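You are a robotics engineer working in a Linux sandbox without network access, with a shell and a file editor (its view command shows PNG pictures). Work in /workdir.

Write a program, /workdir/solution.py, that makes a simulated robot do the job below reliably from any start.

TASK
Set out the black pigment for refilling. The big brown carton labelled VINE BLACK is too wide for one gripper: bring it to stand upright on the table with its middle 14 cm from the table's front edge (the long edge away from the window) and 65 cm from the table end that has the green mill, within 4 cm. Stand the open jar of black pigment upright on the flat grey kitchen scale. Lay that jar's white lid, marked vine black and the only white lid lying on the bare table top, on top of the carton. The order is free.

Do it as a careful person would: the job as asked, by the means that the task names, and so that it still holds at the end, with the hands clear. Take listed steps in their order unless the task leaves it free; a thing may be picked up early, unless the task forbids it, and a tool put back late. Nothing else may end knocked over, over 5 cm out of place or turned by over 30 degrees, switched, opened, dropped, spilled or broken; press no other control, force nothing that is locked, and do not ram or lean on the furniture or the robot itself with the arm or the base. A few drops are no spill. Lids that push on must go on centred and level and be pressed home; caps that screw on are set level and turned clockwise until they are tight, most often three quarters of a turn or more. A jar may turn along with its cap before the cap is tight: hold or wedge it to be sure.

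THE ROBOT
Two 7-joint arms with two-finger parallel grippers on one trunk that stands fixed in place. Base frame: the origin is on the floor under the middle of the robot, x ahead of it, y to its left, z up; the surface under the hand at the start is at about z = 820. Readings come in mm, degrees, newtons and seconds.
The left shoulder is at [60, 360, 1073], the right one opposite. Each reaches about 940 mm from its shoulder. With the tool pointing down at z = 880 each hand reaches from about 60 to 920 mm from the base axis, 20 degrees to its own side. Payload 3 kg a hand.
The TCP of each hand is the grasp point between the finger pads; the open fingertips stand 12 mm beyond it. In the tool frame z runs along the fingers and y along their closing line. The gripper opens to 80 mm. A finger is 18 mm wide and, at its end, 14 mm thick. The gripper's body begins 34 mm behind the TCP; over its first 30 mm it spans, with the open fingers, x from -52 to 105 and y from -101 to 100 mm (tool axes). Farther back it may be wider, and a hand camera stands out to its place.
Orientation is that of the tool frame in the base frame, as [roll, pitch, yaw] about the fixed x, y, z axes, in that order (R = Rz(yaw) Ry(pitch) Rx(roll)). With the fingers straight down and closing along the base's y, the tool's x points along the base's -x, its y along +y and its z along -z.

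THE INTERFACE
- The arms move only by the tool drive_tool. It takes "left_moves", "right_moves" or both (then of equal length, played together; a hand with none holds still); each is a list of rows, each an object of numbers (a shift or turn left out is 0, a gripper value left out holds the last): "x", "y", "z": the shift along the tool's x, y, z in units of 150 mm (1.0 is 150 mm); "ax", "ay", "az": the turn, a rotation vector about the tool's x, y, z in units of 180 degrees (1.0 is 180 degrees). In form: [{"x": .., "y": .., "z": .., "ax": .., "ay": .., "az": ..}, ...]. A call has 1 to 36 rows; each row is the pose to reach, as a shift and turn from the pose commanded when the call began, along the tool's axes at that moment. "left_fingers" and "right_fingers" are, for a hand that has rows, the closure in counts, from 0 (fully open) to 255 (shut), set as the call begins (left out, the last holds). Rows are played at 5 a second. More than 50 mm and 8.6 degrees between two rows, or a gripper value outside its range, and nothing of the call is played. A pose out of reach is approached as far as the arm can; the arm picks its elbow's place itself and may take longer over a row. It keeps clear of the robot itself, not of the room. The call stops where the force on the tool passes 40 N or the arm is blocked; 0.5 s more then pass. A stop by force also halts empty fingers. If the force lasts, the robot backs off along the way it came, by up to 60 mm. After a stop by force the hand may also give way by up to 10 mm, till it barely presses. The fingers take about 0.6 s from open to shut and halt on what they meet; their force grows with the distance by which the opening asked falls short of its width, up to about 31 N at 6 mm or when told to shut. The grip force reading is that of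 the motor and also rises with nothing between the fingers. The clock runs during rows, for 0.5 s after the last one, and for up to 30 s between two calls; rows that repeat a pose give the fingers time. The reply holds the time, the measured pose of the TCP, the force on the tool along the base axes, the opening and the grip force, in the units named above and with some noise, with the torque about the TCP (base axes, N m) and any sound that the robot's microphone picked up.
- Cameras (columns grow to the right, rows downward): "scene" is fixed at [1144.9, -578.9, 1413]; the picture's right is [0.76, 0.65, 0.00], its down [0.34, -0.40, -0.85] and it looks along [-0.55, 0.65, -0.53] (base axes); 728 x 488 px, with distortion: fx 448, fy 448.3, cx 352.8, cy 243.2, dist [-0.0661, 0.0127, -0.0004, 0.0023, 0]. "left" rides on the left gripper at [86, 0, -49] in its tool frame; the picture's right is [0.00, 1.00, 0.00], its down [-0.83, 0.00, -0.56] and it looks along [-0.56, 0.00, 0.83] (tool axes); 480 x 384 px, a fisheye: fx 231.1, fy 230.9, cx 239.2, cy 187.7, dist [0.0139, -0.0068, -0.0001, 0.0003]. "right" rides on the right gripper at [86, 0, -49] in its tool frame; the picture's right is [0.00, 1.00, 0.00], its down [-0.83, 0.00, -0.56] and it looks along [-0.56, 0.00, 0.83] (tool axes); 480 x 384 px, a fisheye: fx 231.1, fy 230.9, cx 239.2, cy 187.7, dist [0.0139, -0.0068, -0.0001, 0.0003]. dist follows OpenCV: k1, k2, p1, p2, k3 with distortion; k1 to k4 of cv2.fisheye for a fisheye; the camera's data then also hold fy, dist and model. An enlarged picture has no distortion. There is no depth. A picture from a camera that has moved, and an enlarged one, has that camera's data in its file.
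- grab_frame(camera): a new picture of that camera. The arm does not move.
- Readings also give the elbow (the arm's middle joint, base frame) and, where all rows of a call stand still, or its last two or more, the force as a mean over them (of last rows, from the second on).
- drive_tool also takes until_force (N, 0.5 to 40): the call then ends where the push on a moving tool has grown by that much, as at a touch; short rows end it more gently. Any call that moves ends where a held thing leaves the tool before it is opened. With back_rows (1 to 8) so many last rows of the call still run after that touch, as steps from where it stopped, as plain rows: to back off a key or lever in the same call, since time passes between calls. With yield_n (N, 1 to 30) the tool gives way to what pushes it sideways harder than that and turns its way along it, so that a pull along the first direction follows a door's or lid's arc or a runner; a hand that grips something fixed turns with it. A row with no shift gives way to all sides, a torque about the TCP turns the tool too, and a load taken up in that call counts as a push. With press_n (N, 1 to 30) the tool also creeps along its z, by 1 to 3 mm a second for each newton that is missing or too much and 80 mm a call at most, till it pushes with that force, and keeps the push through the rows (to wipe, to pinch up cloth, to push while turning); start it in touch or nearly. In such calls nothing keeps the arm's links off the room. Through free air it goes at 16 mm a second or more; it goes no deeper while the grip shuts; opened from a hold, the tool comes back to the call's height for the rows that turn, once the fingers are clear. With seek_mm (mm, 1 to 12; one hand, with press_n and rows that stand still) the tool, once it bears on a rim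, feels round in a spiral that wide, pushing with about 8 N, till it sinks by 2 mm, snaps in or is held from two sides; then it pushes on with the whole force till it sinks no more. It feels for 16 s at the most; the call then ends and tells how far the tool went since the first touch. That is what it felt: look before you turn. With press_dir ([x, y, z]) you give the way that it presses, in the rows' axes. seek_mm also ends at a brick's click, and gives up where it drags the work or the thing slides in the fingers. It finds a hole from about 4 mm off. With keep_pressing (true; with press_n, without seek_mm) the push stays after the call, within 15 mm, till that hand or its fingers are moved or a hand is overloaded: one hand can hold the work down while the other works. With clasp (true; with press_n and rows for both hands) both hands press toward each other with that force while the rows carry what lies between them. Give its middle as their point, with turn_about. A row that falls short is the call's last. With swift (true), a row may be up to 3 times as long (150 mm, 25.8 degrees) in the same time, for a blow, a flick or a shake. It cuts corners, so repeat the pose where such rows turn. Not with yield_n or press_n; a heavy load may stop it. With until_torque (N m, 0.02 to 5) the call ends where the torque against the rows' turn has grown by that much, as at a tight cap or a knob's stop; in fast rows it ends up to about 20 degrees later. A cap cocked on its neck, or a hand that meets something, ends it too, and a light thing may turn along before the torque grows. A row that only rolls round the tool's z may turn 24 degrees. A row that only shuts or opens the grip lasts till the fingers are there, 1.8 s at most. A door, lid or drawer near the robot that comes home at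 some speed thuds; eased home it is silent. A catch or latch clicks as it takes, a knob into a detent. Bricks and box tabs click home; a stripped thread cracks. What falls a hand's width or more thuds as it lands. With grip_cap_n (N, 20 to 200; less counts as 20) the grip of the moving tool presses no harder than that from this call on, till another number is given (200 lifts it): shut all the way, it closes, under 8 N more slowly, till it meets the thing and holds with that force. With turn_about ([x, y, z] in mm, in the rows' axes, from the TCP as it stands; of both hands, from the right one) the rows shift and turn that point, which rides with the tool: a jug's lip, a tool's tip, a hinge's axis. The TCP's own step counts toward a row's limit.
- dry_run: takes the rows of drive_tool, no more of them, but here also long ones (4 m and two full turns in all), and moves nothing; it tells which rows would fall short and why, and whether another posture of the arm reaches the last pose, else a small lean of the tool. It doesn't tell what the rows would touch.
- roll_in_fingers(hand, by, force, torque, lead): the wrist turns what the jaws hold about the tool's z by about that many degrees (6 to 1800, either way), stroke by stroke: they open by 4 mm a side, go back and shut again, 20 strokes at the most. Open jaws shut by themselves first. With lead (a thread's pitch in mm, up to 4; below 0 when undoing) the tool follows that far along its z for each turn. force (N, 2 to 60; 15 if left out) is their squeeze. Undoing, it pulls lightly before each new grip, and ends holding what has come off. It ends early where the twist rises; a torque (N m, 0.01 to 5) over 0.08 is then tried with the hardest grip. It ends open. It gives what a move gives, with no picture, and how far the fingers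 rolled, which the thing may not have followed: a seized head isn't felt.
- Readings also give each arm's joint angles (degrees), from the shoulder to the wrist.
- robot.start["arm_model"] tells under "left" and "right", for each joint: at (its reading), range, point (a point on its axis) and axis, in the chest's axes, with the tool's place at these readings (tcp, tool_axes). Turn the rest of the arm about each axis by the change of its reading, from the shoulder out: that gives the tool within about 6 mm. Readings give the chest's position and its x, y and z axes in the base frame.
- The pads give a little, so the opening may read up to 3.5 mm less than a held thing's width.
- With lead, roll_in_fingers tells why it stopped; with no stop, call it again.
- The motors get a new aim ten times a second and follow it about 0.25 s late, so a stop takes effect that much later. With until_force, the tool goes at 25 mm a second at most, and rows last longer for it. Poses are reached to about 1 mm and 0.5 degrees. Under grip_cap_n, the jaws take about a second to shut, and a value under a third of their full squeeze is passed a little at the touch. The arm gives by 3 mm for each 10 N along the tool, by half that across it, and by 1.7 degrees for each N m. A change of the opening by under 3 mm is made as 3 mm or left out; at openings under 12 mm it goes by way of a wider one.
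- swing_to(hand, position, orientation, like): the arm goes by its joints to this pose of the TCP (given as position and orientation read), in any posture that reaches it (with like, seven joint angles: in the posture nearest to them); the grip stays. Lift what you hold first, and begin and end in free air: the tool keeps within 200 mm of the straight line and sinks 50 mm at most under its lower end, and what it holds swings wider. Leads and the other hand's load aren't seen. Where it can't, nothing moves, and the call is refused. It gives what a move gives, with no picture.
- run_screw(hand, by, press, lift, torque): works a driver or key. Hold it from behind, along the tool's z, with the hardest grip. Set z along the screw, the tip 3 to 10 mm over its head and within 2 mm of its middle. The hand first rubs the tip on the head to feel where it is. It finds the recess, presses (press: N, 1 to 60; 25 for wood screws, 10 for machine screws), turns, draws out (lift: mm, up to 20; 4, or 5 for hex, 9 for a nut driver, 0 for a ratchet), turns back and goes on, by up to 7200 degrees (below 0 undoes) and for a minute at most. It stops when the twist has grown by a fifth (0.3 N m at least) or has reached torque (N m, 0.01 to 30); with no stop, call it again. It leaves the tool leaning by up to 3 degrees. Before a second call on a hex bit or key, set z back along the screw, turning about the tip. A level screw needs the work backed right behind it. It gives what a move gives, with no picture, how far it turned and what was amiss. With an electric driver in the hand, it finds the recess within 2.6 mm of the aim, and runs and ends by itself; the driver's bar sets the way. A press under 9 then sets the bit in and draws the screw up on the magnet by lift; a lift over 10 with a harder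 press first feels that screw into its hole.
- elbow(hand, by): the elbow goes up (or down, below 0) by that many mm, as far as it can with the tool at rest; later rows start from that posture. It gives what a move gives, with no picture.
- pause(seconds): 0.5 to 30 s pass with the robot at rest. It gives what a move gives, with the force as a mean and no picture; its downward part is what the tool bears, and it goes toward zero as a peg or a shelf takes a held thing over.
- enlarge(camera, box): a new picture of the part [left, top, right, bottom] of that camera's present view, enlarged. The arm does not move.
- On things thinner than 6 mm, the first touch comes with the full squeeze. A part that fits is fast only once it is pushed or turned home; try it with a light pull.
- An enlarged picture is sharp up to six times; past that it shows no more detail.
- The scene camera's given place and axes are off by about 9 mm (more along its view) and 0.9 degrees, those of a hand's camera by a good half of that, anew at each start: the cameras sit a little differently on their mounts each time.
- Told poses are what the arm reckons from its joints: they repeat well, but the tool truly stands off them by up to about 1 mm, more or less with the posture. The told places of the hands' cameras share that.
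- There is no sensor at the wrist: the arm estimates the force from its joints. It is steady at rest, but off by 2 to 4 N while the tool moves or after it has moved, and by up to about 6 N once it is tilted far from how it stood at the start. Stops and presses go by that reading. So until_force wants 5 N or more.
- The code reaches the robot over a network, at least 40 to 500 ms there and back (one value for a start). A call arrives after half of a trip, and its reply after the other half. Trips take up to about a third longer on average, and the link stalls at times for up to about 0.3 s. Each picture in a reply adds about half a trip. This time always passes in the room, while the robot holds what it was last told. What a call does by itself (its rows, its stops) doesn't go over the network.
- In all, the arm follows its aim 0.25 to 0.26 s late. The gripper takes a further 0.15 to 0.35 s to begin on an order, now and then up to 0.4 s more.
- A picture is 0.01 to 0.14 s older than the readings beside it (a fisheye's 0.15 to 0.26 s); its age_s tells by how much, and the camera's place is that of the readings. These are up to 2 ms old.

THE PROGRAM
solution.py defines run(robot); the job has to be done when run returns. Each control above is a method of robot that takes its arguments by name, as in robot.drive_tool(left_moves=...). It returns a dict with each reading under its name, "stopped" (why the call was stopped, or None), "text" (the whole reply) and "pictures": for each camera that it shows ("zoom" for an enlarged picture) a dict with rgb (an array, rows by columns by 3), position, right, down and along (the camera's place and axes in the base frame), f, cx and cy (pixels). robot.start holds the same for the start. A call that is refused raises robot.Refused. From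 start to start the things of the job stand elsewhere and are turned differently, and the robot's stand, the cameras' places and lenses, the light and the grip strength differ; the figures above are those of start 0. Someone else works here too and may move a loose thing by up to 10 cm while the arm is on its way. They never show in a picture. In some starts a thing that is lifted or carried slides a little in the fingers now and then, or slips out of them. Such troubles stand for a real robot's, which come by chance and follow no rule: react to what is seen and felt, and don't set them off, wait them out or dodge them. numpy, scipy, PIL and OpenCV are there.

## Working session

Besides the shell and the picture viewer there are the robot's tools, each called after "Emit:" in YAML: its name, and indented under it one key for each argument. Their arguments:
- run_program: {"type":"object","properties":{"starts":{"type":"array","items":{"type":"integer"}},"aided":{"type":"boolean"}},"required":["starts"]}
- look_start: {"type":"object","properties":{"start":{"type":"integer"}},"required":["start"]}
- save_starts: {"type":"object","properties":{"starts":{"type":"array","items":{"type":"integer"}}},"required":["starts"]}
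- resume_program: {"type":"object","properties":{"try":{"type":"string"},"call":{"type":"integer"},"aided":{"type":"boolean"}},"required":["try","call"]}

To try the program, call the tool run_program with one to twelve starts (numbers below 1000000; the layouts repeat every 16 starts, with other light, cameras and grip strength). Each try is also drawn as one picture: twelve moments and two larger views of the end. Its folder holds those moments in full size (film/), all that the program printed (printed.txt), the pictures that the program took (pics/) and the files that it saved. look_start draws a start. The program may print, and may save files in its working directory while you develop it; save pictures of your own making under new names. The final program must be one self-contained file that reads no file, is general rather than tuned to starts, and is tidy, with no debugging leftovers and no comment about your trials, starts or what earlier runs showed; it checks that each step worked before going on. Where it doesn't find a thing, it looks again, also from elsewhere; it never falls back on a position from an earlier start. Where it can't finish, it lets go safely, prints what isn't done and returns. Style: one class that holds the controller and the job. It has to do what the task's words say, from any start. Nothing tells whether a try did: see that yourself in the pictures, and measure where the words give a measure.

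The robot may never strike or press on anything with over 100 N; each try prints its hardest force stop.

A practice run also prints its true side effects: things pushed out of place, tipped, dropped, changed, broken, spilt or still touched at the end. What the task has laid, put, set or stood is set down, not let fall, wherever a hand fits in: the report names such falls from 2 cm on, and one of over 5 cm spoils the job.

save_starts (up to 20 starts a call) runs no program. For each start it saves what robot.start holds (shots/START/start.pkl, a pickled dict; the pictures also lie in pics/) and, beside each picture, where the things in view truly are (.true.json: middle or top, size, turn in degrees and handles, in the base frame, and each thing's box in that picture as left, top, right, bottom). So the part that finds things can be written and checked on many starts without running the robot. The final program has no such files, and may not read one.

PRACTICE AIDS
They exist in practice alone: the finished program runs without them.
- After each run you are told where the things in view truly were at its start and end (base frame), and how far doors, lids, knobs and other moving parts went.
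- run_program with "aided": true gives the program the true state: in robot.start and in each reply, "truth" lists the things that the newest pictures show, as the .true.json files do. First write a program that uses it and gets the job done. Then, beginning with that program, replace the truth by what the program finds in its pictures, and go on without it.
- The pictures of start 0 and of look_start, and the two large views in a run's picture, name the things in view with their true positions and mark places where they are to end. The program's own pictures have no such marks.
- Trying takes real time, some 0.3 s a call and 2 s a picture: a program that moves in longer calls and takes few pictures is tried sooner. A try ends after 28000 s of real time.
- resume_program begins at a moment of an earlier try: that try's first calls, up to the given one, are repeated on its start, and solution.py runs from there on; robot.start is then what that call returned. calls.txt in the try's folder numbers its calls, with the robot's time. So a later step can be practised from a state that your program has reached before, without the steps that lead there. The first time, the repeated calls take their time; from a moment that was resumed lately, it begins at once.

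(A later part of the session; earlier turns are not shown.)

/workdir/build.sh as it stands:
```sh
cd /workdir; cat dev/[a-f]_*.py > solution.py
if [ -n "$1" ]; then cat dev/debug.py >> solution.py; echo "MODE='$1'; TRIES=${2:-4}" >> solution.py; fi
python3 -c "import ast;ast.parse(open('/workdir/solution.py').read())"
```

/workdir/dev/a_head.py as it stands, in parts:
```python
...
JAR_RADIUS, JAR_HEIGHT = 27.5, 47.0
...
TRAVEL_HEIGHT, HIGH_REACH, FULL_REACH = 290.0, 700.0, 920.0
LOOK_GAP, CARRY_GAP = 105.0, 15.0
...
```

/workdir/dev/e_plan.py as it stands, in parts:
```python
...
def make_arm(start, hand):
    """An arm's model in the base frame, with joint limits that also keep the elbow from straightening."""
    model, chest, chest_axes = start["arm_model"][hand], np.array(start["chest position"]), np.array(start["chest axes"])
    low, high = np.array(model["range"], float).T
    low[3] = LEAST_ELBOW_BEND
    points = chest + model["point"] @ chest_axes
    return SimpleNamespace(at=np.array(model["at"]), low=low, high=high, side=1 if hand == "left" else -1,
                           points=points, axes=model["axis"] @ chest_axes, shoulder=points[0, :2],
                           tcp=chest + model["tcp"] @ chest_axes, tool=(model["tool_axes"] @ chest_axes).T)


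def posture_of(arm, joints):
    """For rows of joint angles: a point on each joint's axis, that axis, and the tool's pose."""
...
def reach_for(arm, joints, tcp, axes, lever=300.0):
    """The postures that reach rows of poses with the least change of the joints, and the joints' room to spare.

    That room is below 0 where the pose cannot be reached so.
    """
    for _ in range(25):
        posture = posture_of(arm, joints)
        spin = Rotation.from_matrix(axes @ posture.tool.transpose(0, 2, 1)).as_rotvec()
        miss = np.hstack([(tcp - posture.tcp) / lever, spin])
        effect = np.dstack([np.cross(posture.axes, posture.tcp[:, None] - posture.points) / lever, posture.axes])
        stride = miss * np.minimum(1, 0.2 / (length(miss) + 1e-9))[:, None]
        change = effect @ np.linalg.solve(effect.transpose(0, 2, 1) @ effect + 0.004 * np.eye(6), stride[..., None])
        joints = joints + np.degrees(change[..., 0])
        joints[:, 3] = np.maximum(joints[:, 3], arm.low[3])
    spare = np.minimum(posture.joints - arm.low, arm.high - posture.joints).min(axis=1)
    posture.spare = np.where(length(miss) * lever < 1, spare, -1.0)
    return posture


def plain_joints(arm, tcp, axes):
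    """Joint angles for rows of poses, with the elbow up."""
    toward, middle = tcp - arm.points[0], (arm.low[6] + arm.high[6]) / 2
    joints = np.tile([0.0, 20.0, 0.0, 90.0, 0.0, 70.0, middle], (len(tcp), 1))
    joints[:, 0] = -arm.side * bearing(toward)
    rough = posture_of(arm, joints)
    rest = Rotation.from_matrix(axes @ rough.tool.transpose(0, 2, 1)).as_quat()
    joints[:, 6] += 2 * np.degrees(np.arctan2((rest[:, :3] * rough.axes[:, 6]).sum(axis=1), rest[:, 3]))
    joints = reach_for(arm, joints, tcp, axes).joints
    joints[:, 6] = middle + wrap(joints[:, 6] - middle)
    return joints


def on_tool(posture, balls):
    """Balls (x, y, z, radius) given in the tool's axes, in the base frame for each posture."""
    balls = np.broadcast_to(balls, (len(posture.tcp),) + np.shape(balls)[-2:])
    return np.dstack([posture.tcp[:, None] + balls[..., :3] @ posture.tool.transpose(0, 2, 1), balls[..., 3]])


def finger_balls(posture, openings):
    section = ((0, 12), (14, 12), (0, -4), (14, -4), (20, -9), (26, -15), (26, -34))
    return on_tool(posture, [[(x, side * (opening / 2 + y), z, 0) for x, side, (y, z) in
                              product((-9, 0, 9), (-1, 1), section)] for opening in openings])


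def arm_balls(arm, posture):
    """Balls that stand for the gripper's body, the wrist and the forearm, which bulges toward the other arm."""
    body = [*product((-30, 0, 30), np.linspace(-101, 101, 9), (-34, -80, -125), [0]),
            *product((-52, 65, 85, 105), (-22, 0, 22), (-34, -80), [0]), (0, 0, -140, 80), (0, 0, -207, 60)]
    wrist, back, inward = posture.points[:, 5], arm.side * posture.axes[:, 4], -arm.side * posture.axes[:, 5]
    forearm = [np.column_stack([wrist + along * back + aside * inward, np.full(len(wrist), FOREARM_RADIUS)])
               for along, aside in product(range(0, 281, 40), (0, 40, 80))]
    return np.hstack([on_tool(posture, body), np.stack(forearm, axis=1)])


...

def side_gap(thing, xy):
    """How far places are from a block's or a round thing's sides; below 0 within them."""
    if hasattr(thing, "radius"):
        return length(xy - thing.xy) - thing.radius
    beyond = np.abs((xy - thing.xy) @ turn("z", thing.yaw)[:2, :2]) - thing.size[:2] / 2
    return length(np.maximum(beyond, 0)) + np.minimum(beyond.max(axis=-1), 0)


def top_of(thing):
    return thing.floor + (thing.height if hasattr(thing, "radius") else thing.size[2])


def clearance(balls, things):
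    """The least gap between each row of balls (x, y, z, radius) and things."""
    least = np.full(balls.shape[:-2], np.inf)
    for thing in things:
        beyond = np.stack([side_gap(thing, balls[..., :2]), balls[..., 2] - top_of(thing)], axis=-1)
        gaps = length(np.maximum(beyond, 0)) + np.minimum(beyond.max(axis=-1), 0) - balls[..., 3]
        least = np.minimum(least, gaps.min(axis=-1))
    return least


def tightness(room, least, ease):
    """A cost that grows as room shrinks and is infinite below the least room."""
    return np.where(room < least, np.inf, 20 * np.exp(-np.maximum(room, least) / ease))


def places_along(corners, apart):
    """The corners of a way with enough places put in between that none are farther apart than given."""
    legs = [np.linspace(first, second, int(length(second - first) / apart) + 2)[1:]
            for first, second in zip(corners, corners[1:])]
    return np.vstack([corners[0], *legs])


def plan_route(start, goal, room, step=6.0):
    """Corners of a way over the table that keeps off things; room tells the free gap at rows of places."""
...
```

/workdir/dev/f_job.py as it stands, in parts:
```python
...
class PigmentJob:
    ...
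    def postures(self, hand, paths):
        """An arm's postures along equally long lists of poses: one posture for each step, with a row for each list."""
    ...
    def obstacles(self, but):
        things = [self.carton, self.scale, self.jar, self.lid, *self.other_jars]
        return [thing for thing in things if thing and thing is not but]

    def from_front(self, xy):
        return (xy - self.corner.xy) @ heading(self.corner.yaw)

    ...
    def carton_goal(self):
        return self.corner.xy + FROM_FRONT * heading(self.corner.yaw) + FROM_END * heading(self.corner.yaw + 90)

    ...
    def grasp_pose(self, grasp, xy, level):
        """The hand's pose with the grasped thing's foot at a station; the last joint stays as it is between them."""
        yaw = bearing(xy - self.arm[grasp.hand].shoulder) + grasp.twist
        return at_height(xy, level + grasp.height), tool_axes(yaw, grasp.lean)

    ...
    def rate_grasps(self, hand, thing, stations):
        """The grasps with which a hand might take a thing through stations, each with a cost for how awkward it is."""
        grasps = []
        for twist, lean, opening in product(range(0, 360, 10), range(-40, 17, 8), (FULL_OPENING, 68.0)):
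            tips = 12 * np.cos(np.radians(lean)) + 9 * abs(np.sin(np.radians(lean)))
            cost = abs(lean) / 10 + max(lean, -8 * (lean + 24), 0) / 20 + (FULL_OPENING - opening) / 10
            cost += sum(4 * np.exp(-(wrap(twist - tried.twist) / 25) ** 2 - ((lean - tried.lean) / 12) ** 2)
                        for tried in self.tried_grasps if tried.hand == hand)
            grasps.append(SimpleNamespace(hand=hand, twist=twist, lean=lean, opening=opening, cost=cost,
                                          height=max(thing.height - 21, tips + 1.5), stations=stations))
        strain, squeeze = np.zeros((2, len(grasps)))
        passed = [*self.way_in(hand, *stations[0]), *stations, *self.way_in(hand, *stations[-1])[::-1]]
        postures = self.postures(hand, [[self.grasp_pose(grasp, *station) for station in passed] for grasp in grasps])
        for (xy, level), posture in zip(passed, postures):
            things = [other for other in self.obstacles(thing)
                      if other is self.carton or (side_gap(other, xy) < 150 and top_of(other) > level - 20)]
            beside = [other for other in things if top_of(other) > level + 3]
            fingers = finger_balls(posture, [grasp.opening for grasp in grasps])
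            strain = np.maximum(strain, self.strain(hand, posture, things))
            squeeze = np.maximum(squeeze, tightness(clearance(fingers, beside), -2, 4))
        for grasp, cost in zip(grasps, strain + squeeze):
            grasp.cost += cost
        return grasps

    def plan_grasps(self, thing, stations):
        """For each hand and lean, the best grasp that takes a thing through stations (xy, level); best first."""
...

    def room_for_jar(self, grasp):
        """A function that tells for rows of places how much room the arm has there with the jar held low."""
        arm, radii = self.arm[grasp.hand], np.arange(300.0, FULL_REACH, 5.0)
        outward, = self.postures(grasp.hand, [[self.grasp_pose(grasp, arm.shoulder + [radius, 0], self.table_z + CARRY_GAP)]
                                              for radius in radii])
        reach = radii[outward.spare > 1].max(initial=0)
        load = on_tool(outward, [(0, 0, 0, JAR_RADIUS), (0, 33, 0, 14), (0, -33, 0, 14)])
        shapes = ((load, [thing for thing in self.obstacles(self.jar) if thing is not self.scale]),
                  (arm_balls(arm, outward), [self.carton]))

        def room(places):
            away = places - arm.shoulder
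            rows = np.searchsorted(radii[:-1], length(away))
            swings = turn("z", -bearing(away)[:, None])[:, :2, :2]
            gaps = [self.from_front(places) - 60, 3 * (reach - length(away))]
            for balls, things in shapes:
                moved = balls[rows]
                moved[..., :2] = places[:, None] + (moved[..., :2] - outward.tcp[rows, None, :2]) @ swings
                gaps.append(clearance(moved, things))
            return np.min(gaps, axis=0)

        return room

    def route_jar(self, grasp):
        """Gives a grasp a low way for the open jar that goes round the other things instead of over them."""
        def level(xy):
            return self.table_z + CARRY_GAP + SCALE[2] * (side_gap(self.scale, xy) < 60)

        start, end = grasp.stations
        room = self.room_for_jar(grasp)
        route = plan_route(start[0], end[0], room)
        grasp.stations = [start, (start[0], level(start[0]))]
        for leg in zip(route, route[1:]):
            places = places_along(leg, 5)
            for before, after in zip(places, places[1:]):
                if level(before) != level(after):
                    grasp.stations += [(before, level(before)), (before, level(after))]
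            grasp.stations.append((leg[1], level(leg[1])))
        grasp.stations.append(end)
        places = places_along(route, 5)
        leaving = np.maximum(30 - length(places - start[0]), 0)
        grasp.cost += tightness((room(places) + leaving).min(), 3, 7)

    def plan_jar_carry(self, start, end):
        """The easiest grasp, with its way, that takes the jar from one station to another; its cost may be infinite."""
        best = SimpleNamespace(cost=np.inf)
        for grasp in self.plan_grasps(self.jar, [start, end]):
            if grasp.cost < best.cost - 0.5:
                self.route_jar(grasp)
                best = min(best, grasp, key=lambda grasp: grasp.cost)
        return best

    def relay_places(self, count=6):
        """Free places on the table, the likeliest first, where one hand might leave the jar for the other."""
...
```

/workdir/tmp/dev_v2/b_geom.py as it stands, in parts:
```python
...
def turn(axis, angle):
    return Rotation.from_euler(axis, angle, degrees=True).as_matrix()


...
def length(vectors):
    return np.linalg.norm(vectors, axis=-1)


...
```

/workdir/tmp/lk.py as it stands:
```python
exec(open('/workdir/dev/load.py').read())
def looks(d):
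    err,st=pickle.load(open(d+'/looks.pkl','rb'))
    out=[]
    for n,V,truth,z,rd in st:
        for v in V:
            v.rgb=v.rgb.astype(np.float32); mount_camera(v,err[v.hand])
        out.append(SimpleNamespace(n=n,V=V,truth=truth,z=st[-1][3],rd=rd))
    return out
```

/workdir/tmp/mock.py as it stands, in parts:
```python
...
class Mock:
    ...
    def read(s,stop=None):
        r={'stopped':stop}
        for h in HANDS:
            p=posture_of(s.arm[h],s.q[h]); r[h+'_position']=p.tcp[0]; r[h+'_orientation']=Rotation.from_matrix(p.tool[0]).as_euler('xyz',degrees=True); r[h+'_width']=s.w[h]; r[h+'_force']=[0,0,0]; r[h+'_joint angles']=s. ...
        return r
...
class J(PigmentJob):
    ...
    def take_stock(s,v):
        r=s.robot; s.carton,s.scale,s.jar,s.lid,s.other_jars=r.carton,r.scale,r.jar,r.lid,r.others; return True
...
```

```bash
cd /workdir; python3 - <<'EOF'
p='dev/e_plan.py'; s=open(p).read()
s=s.replace('''tool=(model["tool_axes"] @ chest_axes).T)''','''
                           tool=Rotation.from_matrix((model["tool_axes"] @ chest_axes).T).as_matrix())''').replace('chest_axes, \n','chest_axes,\n')
old=s[s.index("    for _ in range(25):\n        posture = posture_of"):s.index("def plain_joints")]
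new='''    joints, errors = joints.copy(), np.full(len(joints), np.inf)
    rows = np.arange(len(joints))
    for _ in range(25):
        posture = posture_of(arm, joints[rows])
        spin = Rotation.from_matrix(axes[rows] @ posture.tool.transpose(0, 2, 1)).as_rotvec()
        miss = np.hstack([(tcp[rows] - posture.tcp) / lever, spin])
        effect = np.dstack([np.cross(posture.axes, posture.tcp[:, None] - posture.points) / lever, posture.axes])
        stride = miss * np.minimum(1, 0.2 / (length(miss) + 1e-9))[:, None]
        change = effect @ np.linalg.solve(effect.transpose(0, 2, 1) @ effect + 0.004 * np.eye(6), stride[..., None])
        joints[rows] += np.degrees(change[..., 0])
        joints[:, 3] = np.maximum(joints[:, 3], arm.low[3])
        before, errors[rows] = errors[rows], length(miss) * lever
        rows = rows[(errors[rows] > 0.5) & (errors[rows] < before - 0.05)]
        if not len(rows):
            break
    posture = posture_of(arm, joints)
    posture.spare = np.where(errors < 1, np.minimum(joints - arm.low, arm.high - joints).min(axis=1), -1.0)
    return posture


'''
s=s.replace(old,new)
old=s[s.index("def finger_balls"):s.index("def arm_balls")]
new='''def finger_balls(posture, openings):
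    section = ((0, 12), (14, 12), (0, -4), (14, -4), (20, -9), (26, -15), (26, -34))
    shut = np.array([[(x, side * y, z, 0) for x, (y, z) in product((-9, 0, 9), section)] for side in (-1, 1)])
    spread = np.repeat([(0, -0.5, 0, 0), (0, 0.5, 0, 0)], shut.shape[1], axis=0)
    return on_tool(posture, shut.reshape(-1, 4) + np.multiply.outer(openings, spread))


'''
s=s.replace(old,new)
old=s[s.index("def side_gap"):s.index("def top_of")]
new='''def corner_gap(first, second):
    """The distance from a right-angled corner, given how far a point lies beyond each of its sides."""
    return np.hypot(np.maximum(first, 0), np.maximum(second, 0)) + np.minimum(np.maximum(first, second), 0)


def side_gap(thing, xy):
    """How far places are from a block's or a round thing's sides; below 0 within them."""
    if hasattr(thing, "radius"):
        return length(xy - thing.xy) - thing.radius
    beyond = np.abs((xy - thing.xy) @ turn("z", thing.yaw)[:2, :2]) - thing.size[:2] / 2
    return corner_gap(beyond[..., 0], beyond[..., 1])


'''
s=s.replace(old,new)
s=s.replace('''        beyond = np.stack([side_gap(thing, balls[..., :2]), balls[..., 2] - top_of(thing)], axis=-1)
        gaps = length(np.maximum(beyond, 0)) + np.minimum(beyond.max(axis=-1), 0) - balls[..., 3]
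''','''        gaps = corner_gap(side_gap(thing, balls[..., :2]), balls[..., 2] - top_of(thing)) - balls[..., 3]
''')
open(p,'w').write(s)
p='dev/b_geom.py'; s=open(p).read()
s=s.replace("    return np.linalg.norm(vectors, axis=-1)\n",'    return np.sqrt(np.einsum("...i,...i", vectors, vectors))\n')
open(p,'w').write(s)
EOF
cat > tmp/t17.py <<'EOF'
__name__='x'; exec(open('/workdir/tmp/mock.py').read())
m=Mock(int(sys.argv[1])); j=J(m); j.corner=m.corner; j.take_stock([]); m.carton.xy=j.carton_goal(); m.lid.xy=m.carton.xy; m.lid.floor=1010.
end=(m.scale.pan,838.)
for xy in j.relay_places():
    t=time.time(); G=j.plan_grasps(j.jar,[(xy,820.),end]); print(xy,'%.1fs'%(time.time()-t))
    for g in G[:4]:
        c=g.cost; t=time.time(); j.route_jar(g); pl=places_along([s[0] for s in g.stations],25)
        print('  ',g.hand,g.twist,g.lean,round(c,1),round(g.cost,1),j.room_for_jar(g)(pl).round(),'%.1fs'%(time.time()-t))
EOF
python3 tmp/t17.py 11
```

```text
[740.  60.] 0.9s
[710. 100.] 1.0s
[680. 140.] 0.9s
   right 130 -8 4.6 inf [23. 23. 18. 14.  7.  4.  3.  1.  0.  0. -1. -3. -1. -0.  2.  4.  6.  9.  9.] 0.3s
   right 310 8 5.0 inf [23. 23. 18. 14.  7.  4.  3.  1.  0.  0. -1. -3. -1. -0.  2.  4.  6.  9.  9.] 0.2s
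[780.  30.] 0.9s
[640. 170.] 0.9s
   right 190 -8 2.3 inf [28. 28. 23. 18. 13.  5.  0.  1.  1.  2.  3.  4.  4.  5.  7.  8. 10. 11. 14. 16. 16.] 0.3s
   right 10 8 2.4 inf [28. 28. 23. 18. 13.  4. -0.  2.  1.  4.  4.  3.  3.  5.  7.  8. 10. 13. 15. 17. 16. 16.] 0.2s
[590. 170.] 0.8s
   right 30 8 1.7 inf [32. 32. 32. 32. 30. 28. 18.  8.  2.  2.  4.  5.  7.  7.  7. 10. 12. 14. 16. 17. 21. 24. 23. 23.] 0.3s
   right 190 -8 2.3 inf [34. 34. 34. 33. 31. 29. 18.  9.  3.  1.  2.  2.  4.  3.  3.  5.  6.  8. 10. 13. 16. 18. 16. 16.] 0.3s
   right 250 -16 5.1 inf [18. 18. 28. 35. 25. 16.  7.  3.  1.  3.  6.  7.  9. 11. 11. 13. 16. 22. 28. 32. 40. 44. 33. 33.] 0.3s
   right 70 16 5.9 inf [18. 18. 28. 35. 25. 16.  7.  3.  1.  4.  6.  7.  9. 11. 11. 13. 16. 22. 29. 32. 40. 44. 33. 33.] 0.4s
```

```bash
cd /workdir; python3 - <<'EOF'
p='dev/f_job.py'; s=open(p).read()
a=s.index("    def room_for_jar"); b=s.index("        def room(places):\n            away")
s=s[:a]+'''    def room_for_jar(self, grasp, level):
        """A function that tells for rows of places how much room the arm has there with the jar's foot at a level."""
        arm, radii = self.arm[grasp.hand], np.arange(300.0, FULL_REACH, 5.0)
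        outward, = self.postures(grasp.hand, [[self.grasp_pose(grasp, arm.shoulder + [radius, 0], level)]
                                              for radius in radii])
        reach = radii[outward.spare > 1].max(initial=0)
        load = on_tool(outward, [(0, 0, 0, JAR_RADIUS), (0, 33, 0, 14), (0, -33, 0, 14)])
        shapes = ((load, [thing for thing in self.obstacles(self.jar) if thing is not self.scale or top_of(thing) > level]),
                  (arm_balls(arm, outward), list(filter(self.is_tall, self.obstacles(self.jar)))))

'''+s[b:]
a=s.index("    def route_jar"); b=s.index("    def plan_jar_carry")
s=s[:a]+'''    def route_jar(self, grasp):
        """Gives a grasp a low way for the open jar that goes round the other things instead of over them."""
        start, end = grasp.stations
        level = max(start[1], end[1]) + CARRY_GAP
        room = self.room_for_jar(grasp, level)
        route = plan_route(start[0], end[0], room)
        places = places_along(route, 5)
        leaving = np.maximum(30 - length(places - start[0]), 0)
        grasp.stations = [start, *((xy, level) for xy in route), end]
        grasp.cost += tightness((room(places) + leaving).min(), 3, 7)

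'''+s[b:]
s=s.replace("if other is self.carton or (side_gap","if self.is_tall(other) or (side_gap")
s=s.replace('''    def from_front(self''','''    def is_tall(self, thing):
        return top_of(thing) > self.table_z + 100

    def from_front(self''')
open(p,'w').write(s)
EOF
python3 tmp/t17.py 11
(OMP_NUM_THREADS=1 timeout 500 python3 tmp/mock.py 0 1 2 3 4 5 6 7 > tmp/o1 2>&1 & OMP_NUM_THREADS=1 timeout 500 python3 tmp/mock.py 8 9 10 11 12 13 14 15 > tmp/o2 2>&1; wait); cat tmp/o1 tmp/o2
```

```text
[740.  60.] 1.0s
[710. 100.] 1.0s
[680. 140.] 1.0s
0 None  C(45,-16,76) L(l 320 16 c3.7) J(l 280 0 c0.4 [660 110]) J(r 260 -8 c3.9) | Done. | 9s
1 None  C(45,16,76) L(r 90 0 c0.6) J(l 350 0 c10.7 [640  50]) J(r 340 0 c0.4) | Done. | 15s
2 None  C(45,-16,76) L(l 90 -8 c0.9) J(l 60 0 c0.6 [760  10]) J(r 190 0 c1.5) | Done. | 5s
3 None  C(135,-16,76) L(l 320 16 c3.7) J(l 70 0 c0.2 [700  80]) J(r 260 -8 c3.6) | Done. | 7s
4 None  C(45,-24,76) L(l 80 -8 c1.0) J(l 120 -24 c4.2 [710  20]) J(r 350 -8 c1.1) | Done. | 16s
5 None  C(135,-16,76) L(l 80 -8 c0.9) J(l 80 -8 c1.8 [730  10]) J(r 80 0 c0.1) | Done. | 6s
6 None  C(45,-16,76) L(l 90 -8 c0.9) J(l 250 0 c1.0 [760  10]) J(r 270 0 c1.4) | Done. | 5s
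7 None  C(135,16,76) L(l 320 0 c0.3) J(l 60 0 c0.4 [760  10]) J(r 260 -8 c1.3) | Done. | 5s
8 None  C(45,24,76) L(l 80 -8 c0.9) J(l 80 -8 c1.6 [730  10]) J(r 50 0 c0.1) | Done. | 6s
9 None  C(135,-16,76) L(l 120 -24 c3.8) J(l 60 0 c0.4 [700  80]) J(r 260 -8 c3.6) | Done. | 7s
10 None  C(135,16,76) L(l 240 0 c0.5) J(l 320 0 c0.7 [760  10]) J(r 260 -8 c1.3) | Done. | 5s
11 None  C(135,16,76) L(l 110 -16 c1.9) J(l 320 0 c0.9 [590 170]) J(r 30 8 c4.6) | Done. | 15s
12 None  C(135,16,76) L(l 320 0 c0.3) J(l 320 0 c0.6 [730  60]) J(r 0 0 c1.3) | Done. | 6s
13 None  C(135,-16,76) L(l 80 -8 c0.9) J(l 70 0 c0.6 [690  90]) J(r 310 0 c2.1) | Done. | 8s
14 None  C(135,-16,76) L(l 90 -8 c0.9) J(l 80 -8 c1.6 [690  70]) J(r 50 -8 c1.5) | Done. | 8s
15 None  C(45,16,76) L(l 90 -8 c0.9) J(l 320 8 c2.1 [760  10]) J(r 80 0 c1.5) | Done. | 5sTraceback (most recent call last):
  File "/workdir/tmp/t17.py", line 8, in <module>
    print('  ',g.hand,g.twist,g.lean,round(c,1),round(g.cost,1),j.room_for_jar(g)(pl).round(),'%.1fs'%(time.time()-t))
                                                                ~~~~~~~~~~~~~~^^^
TypeError: PigmentJob.room_for_jar() missing 1 required positional argument: 'level'
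```

```bash
cd /workdir; (OMP_NUM_THREADS=1 timeout 560 python3 tmp/mock.py $(seq -f 's%g' 0 23) > tmp/o1 2>&1 & OMP_NUM_THREADS=1 timeout 560 python3 tmp/mock.py $(seq -f 's%g' 24 47) > tmp/o2 2>&1; wait); cat tmp/o1 tmp/o2 | sed 's/ | Done. | / /'
```

```text
0 0 carton->[596  54] C(45,-16,76) L(l 320 16 c3.7) J(l 280 0 c0.4 [660 110]) J(r 260 -8 c3.9) 7s
1 1 jar->[642 278] C(45,16,76) L(r 90 0 c0.6) J(l 330 0 c1.4 [740 -40]) J(r 90 0 c0.3) 3s
2 2 lid->[731  70] C(45,-16,76) L(l 230 -16 c3.6) J(l 60 0 c0.6 [760  10]) J(r 190 0 c1.5) 3s
3 3 carton->[584 249] C(135,-16,76) L(l 320 16 c3.7) J(l 70 0 c0.2 [700  80]) J(r 260 -8 c3.6) 5s
4 4 jar->[780 419] C(45,-24,76) L(l 80 -8 c1.0) J(l 80 -8 c1.9 [760  10]) J(r 260 -8 c1.3) 3s
5 5 lid->[683  83] C(135,-16,76) L(l 260 -24 c2.9) J(l 80 -8 c1.8 [730  10]) J(r 80 0 c0.1) 3s
6 6 carton->[526 352] C(45,-16,76) L(l 90 -8 c0.9) J(l 250 0 c1.0 [760  10]) J(r 270 0 c1.4) 3s
7 7 jar->[741 421] C(135,16,76) L(l 320 0 c0.3) J(l 90 -8 c1.6 [760  10]) J(r 260 -8 c1.3) 3s
8 8 lid->[766   4] C(45,24,76) L(l 80 0 c0.8) J(l 80 -8 c1.6 [730  10]) J(r 50 0 c0.1) 3s
9 9 carton->[584 158] C(135,-16,76) L(l 120 -24 c3.8) J(l 60 0 c0.4 [700  80]) J(r 260 -8 c3.6) 4s
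10 10 jar->[729 523] C(135,16,76) L(l 240 0 c0.5) J(l 60 0 c0.4 [760  10]) J(r 260 -8 c1.3) 3s
11 11 lid->[743  60] C(135,16,76) L(l 80 -16 c1.8) J(l 320 0 c0.9 [590 170]) J(r 30 8 c4.6) 8s
12 12 carton->[631 140] C(135,16,76) L(l 320 0 c0.3) J(l 320 0 c0.6 [730  60]) J(r 0 0 c1.3) 3s
13 13 jar->[669 563] C(135,-16,76) L(l 80 -8 c0.9) J(l 60 0 c0.6 [690  90]) J(r 310 0 c2.1) 4s
14 14 lid->[691 130] C(135,-16,76) L(l 80 0 c0.4) J(l 80 -8 c1.6 [690  70]) J(r 50 -8 c1.5) 4s
15 15 carton->[594  96] C(45,16,76) L(l 90 -8 c0.9) J(l 320 8 c2.1 [760  10]) J(r 80 0 c1.5) 3s
0 16 jar->[695 462] C(45,-16,76) L(l 320 16 c3.7) J(l 70 0 c0.1 [660 120]) J(r 70 8 c3.5) 5s
1 17 lid->[697  17] C(45,16,76) L(l 60 -8 c1.1) J(l 350 0 c10.7 [640  50]) J(r 340 0 c0.4) 10s
2 18 carton->[540  53] C(45,-16,76) L(l 90 -8 c0.9) J(l 60 0 c0.6 [760  10]) J(r 190 0 c1.5) 5s
3 19 jar->[804 426] C(135,-16,76) L(l 320 16 c3.7) J(l 280 0 c0.7 [660 110]) J(r 250 -8 c2.2) 8s
4 20 lid->[687  25] C(45,-24,76) L(l 70 -16 c1.8) J(l 120 -24 c4.2 [710  20]) J(r 350 -8 c1.1) 14s
5 21 carton->[482  30] C(135,-24,76) L(l 80 -8 c0.9) J(l 80 -8 c1.8 [730  10]) J(r 80 0 c0.1) 5s
6 22 jar->[820 516] C(45,-16,76) L(l 90 -8 c0.9) J(l 70 0 c0.5 [760  10]) J(r 270 0 c1.4) 5s
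7 23 lid->[792  46] C(135,16,76) L(l 250 -16 c3.8) J(l 60 0 c0.4 [760  10]) J(r 260 -8 c1.3) 5s
8 24 carton->[434 119] C(45,24,76) L(l 80 -8 c0.9) J(l 80 -8 c1.6 [730  10]) J(r 50 0 c0.1) 4s
9 25 jar->[842 467] C(135,-16,76) L(l 120 -24 c3.8) J(l 310 0 c1.0 [660 110]) J(r 250 -8 c2.1) 6s
10 26 lid->[737 -41] C(135,16,76) L(l 110 -16 c2.0) J(l 320 0 c0.7 [760  10]) J(r 260 -8 c1.3) 3s
11 27 carton->[555 386] C(135,16,76) L(l 110 -16 c1.9) J(l 320 0 c0.9 [590 170]) J(r 30 8 c4.6) 9s
12 28 jar->[767 479] C(135,16,76) L(l 320 0 c0.3) J(l 300 0 c1.5 [740  60]) J(r 250 -8 c3.0) 3s
13 29 lid->[697  57] C(135,-16,76) L(l 80 -16 c1.8) J(l 70 0 c0.6 [690  90]) J(r 310 0 c2.1) 4s
14 30 carton->[501  82] C(135,-16,76) L(l 90 -8 c0.9) J(l 80 -8 c1.6 [690  70]) J(r 50 -8 c1.5) 4s
15 31 jar->[760 403] C(45,16,76) L(l 90 -8 c0.9) J(l 90 -8 c1.8 [760  10]) J(r 80 0 c1.5) 3s
0 32 lid->[747 -15] C(45,-16,76) L(l 110 -24 c2.9) J(l 280 0 c0.4 [660 110]) J(r 260 -8 c3.9) 5s
1 33 carton->[480 204] C(45,16,76) L(r 90 0 c0.6) J(l 350 0 c10.7 [640  50]) J(r 340 0 c0.4) 8s
2 34 jar->[763 428] C(45,-16,76) L(l 90 -8 c0.9) J(l 90 -8 c1.5 [760  10]) J(r 190 0 c1.5) 3s
3 35 lid->[735  27] C(135,-16,76) L(l 90 -8 c1.6) J(l 70 0 c0.2 [700  80]) J(r 260 -8 c3.6) 4s
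4 36 carton->[472 253] C(45,-24,76) L(l 80 -8 c1.0) J(l 120 -24 c4.2 [710  20]) J(r 350 -8 c1.1) 8s
5 37 jar->[670 441] C(135,-16,76) L(l 80 -8 c0.9) J(l 330 0 c1.1 [730  10]) J(r 80 0 c0.1) 3s
6 38 lid->[843  33] C(45,-16,76) L(l 130 -32 c14.5) J(l 250 0 c1.0 [760  10]) J(r 270 0 c1.4) 3s
7 39 carton->[485  51] C(135,16,76) L(l 320 0 c0.3) J(l 60 0 c0.4 [760  10]) J(r 260 -8 c1.3) 3s
8 40 jar->[778 461] C(45,24,76) L(l 80 -8 c0.9) J(l 240 0 c0.6 [710  10]) J(r 80 0 c0.1) 8s
9 41 lid->[826 -39] C(135,-16,76) L(l 140 -40 c19.0) J(l 60 0 c0.4 [700  80]) J(r 260 -8 c3.6) 7s
10 42 carton->[502 125] C(135,16,76) L(l 240 0 c0.5) J(l 320 0 c0.7 [760  10]) J(r 260 -8 c1.3) 5s
11 43 jar->[849 486] C(135,16,76) L(l 110 -16 c1.9) J(l 110 -16 c2.1 [590 170]) J(r 30 8 c4.6) 15s
12 44 lid->[747 116] C(135,16,76) L(l 290 -16 c2.9) J(l 320 0 c0.6 [730  60]) J(r 0 0 c1.3) 5s
13 45 carton->[537 -11] C(135,-16,76) L(l 80 -8 c0.9) J(l 70 0 c0.6 [690  90]) J(r 310 0 c2.1) 7s
14 46 jar->[827 522] C(135,-16,76) L(l 90 -8 c0.9) J(l 100 -8 c1.3 [690  70]) J(r 50 -8 c1.5) 7s
15 47 lid->[808  54] C(45,16,76) L(l 250 -16 c10.1) J(l 320 8 c2.1 [760  10]) J(r 80 0 c1.5) 3s
```

```bash
cd /workdir; bash build.sh d 5; cat > tmp/sum.py <<'EOF'
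import sys,re,glob
for d in sorted(glob.glob('/workdir/runs/%s_*'%sys.argv[1]),key=lambda d:int(d.split('start')[-1])):
    t=open(d+'/log.txt').read()
    mn=lambda pat:min([float(x) for x in re.findall(pat,t)] or [9])
    print(d.split('_')[-1],'min: C%.2f S%.2f J%.2f tone%.2f L%.2f | see C%.2f J%.2f L%.2f S%.2f'%(mn(r'\| carton \S+ \S+ \S+ s(\S+)'),mn(r'\| scale \S+ \S+ \S+ s(\S+)'),mn(r'\| jar \S+ \S+ \S+ s(\S+)'),mn(r'\| jar \S+ \S+ \S+ \S+ tone-(\S+)'),mn(r'\| lid \S+ \S+ \S+ s(\S+)'),*[mn(r"SEE find_%s \['\S+ \S+ \S+ s([\d.]+)"%k) for k in('carton','jars','lids','scale')]),
      'None:',re.findall(r'(\w+) \[?None',t), 'maxtilt',{k:max([int(x) for x in re.findall(k+r' \[[^\]]*\] y\S+ t(\d+)',t)] or [0]) for k in('carton','jar','lid')}, 'TEXT',t.count('TEXT'),'STOPs',[x[:70] for x in re.findall(r'STOP [^:]*: (.*)',t) if 'TOUCH' not in x])
EOF
```

```text
(no output)
```

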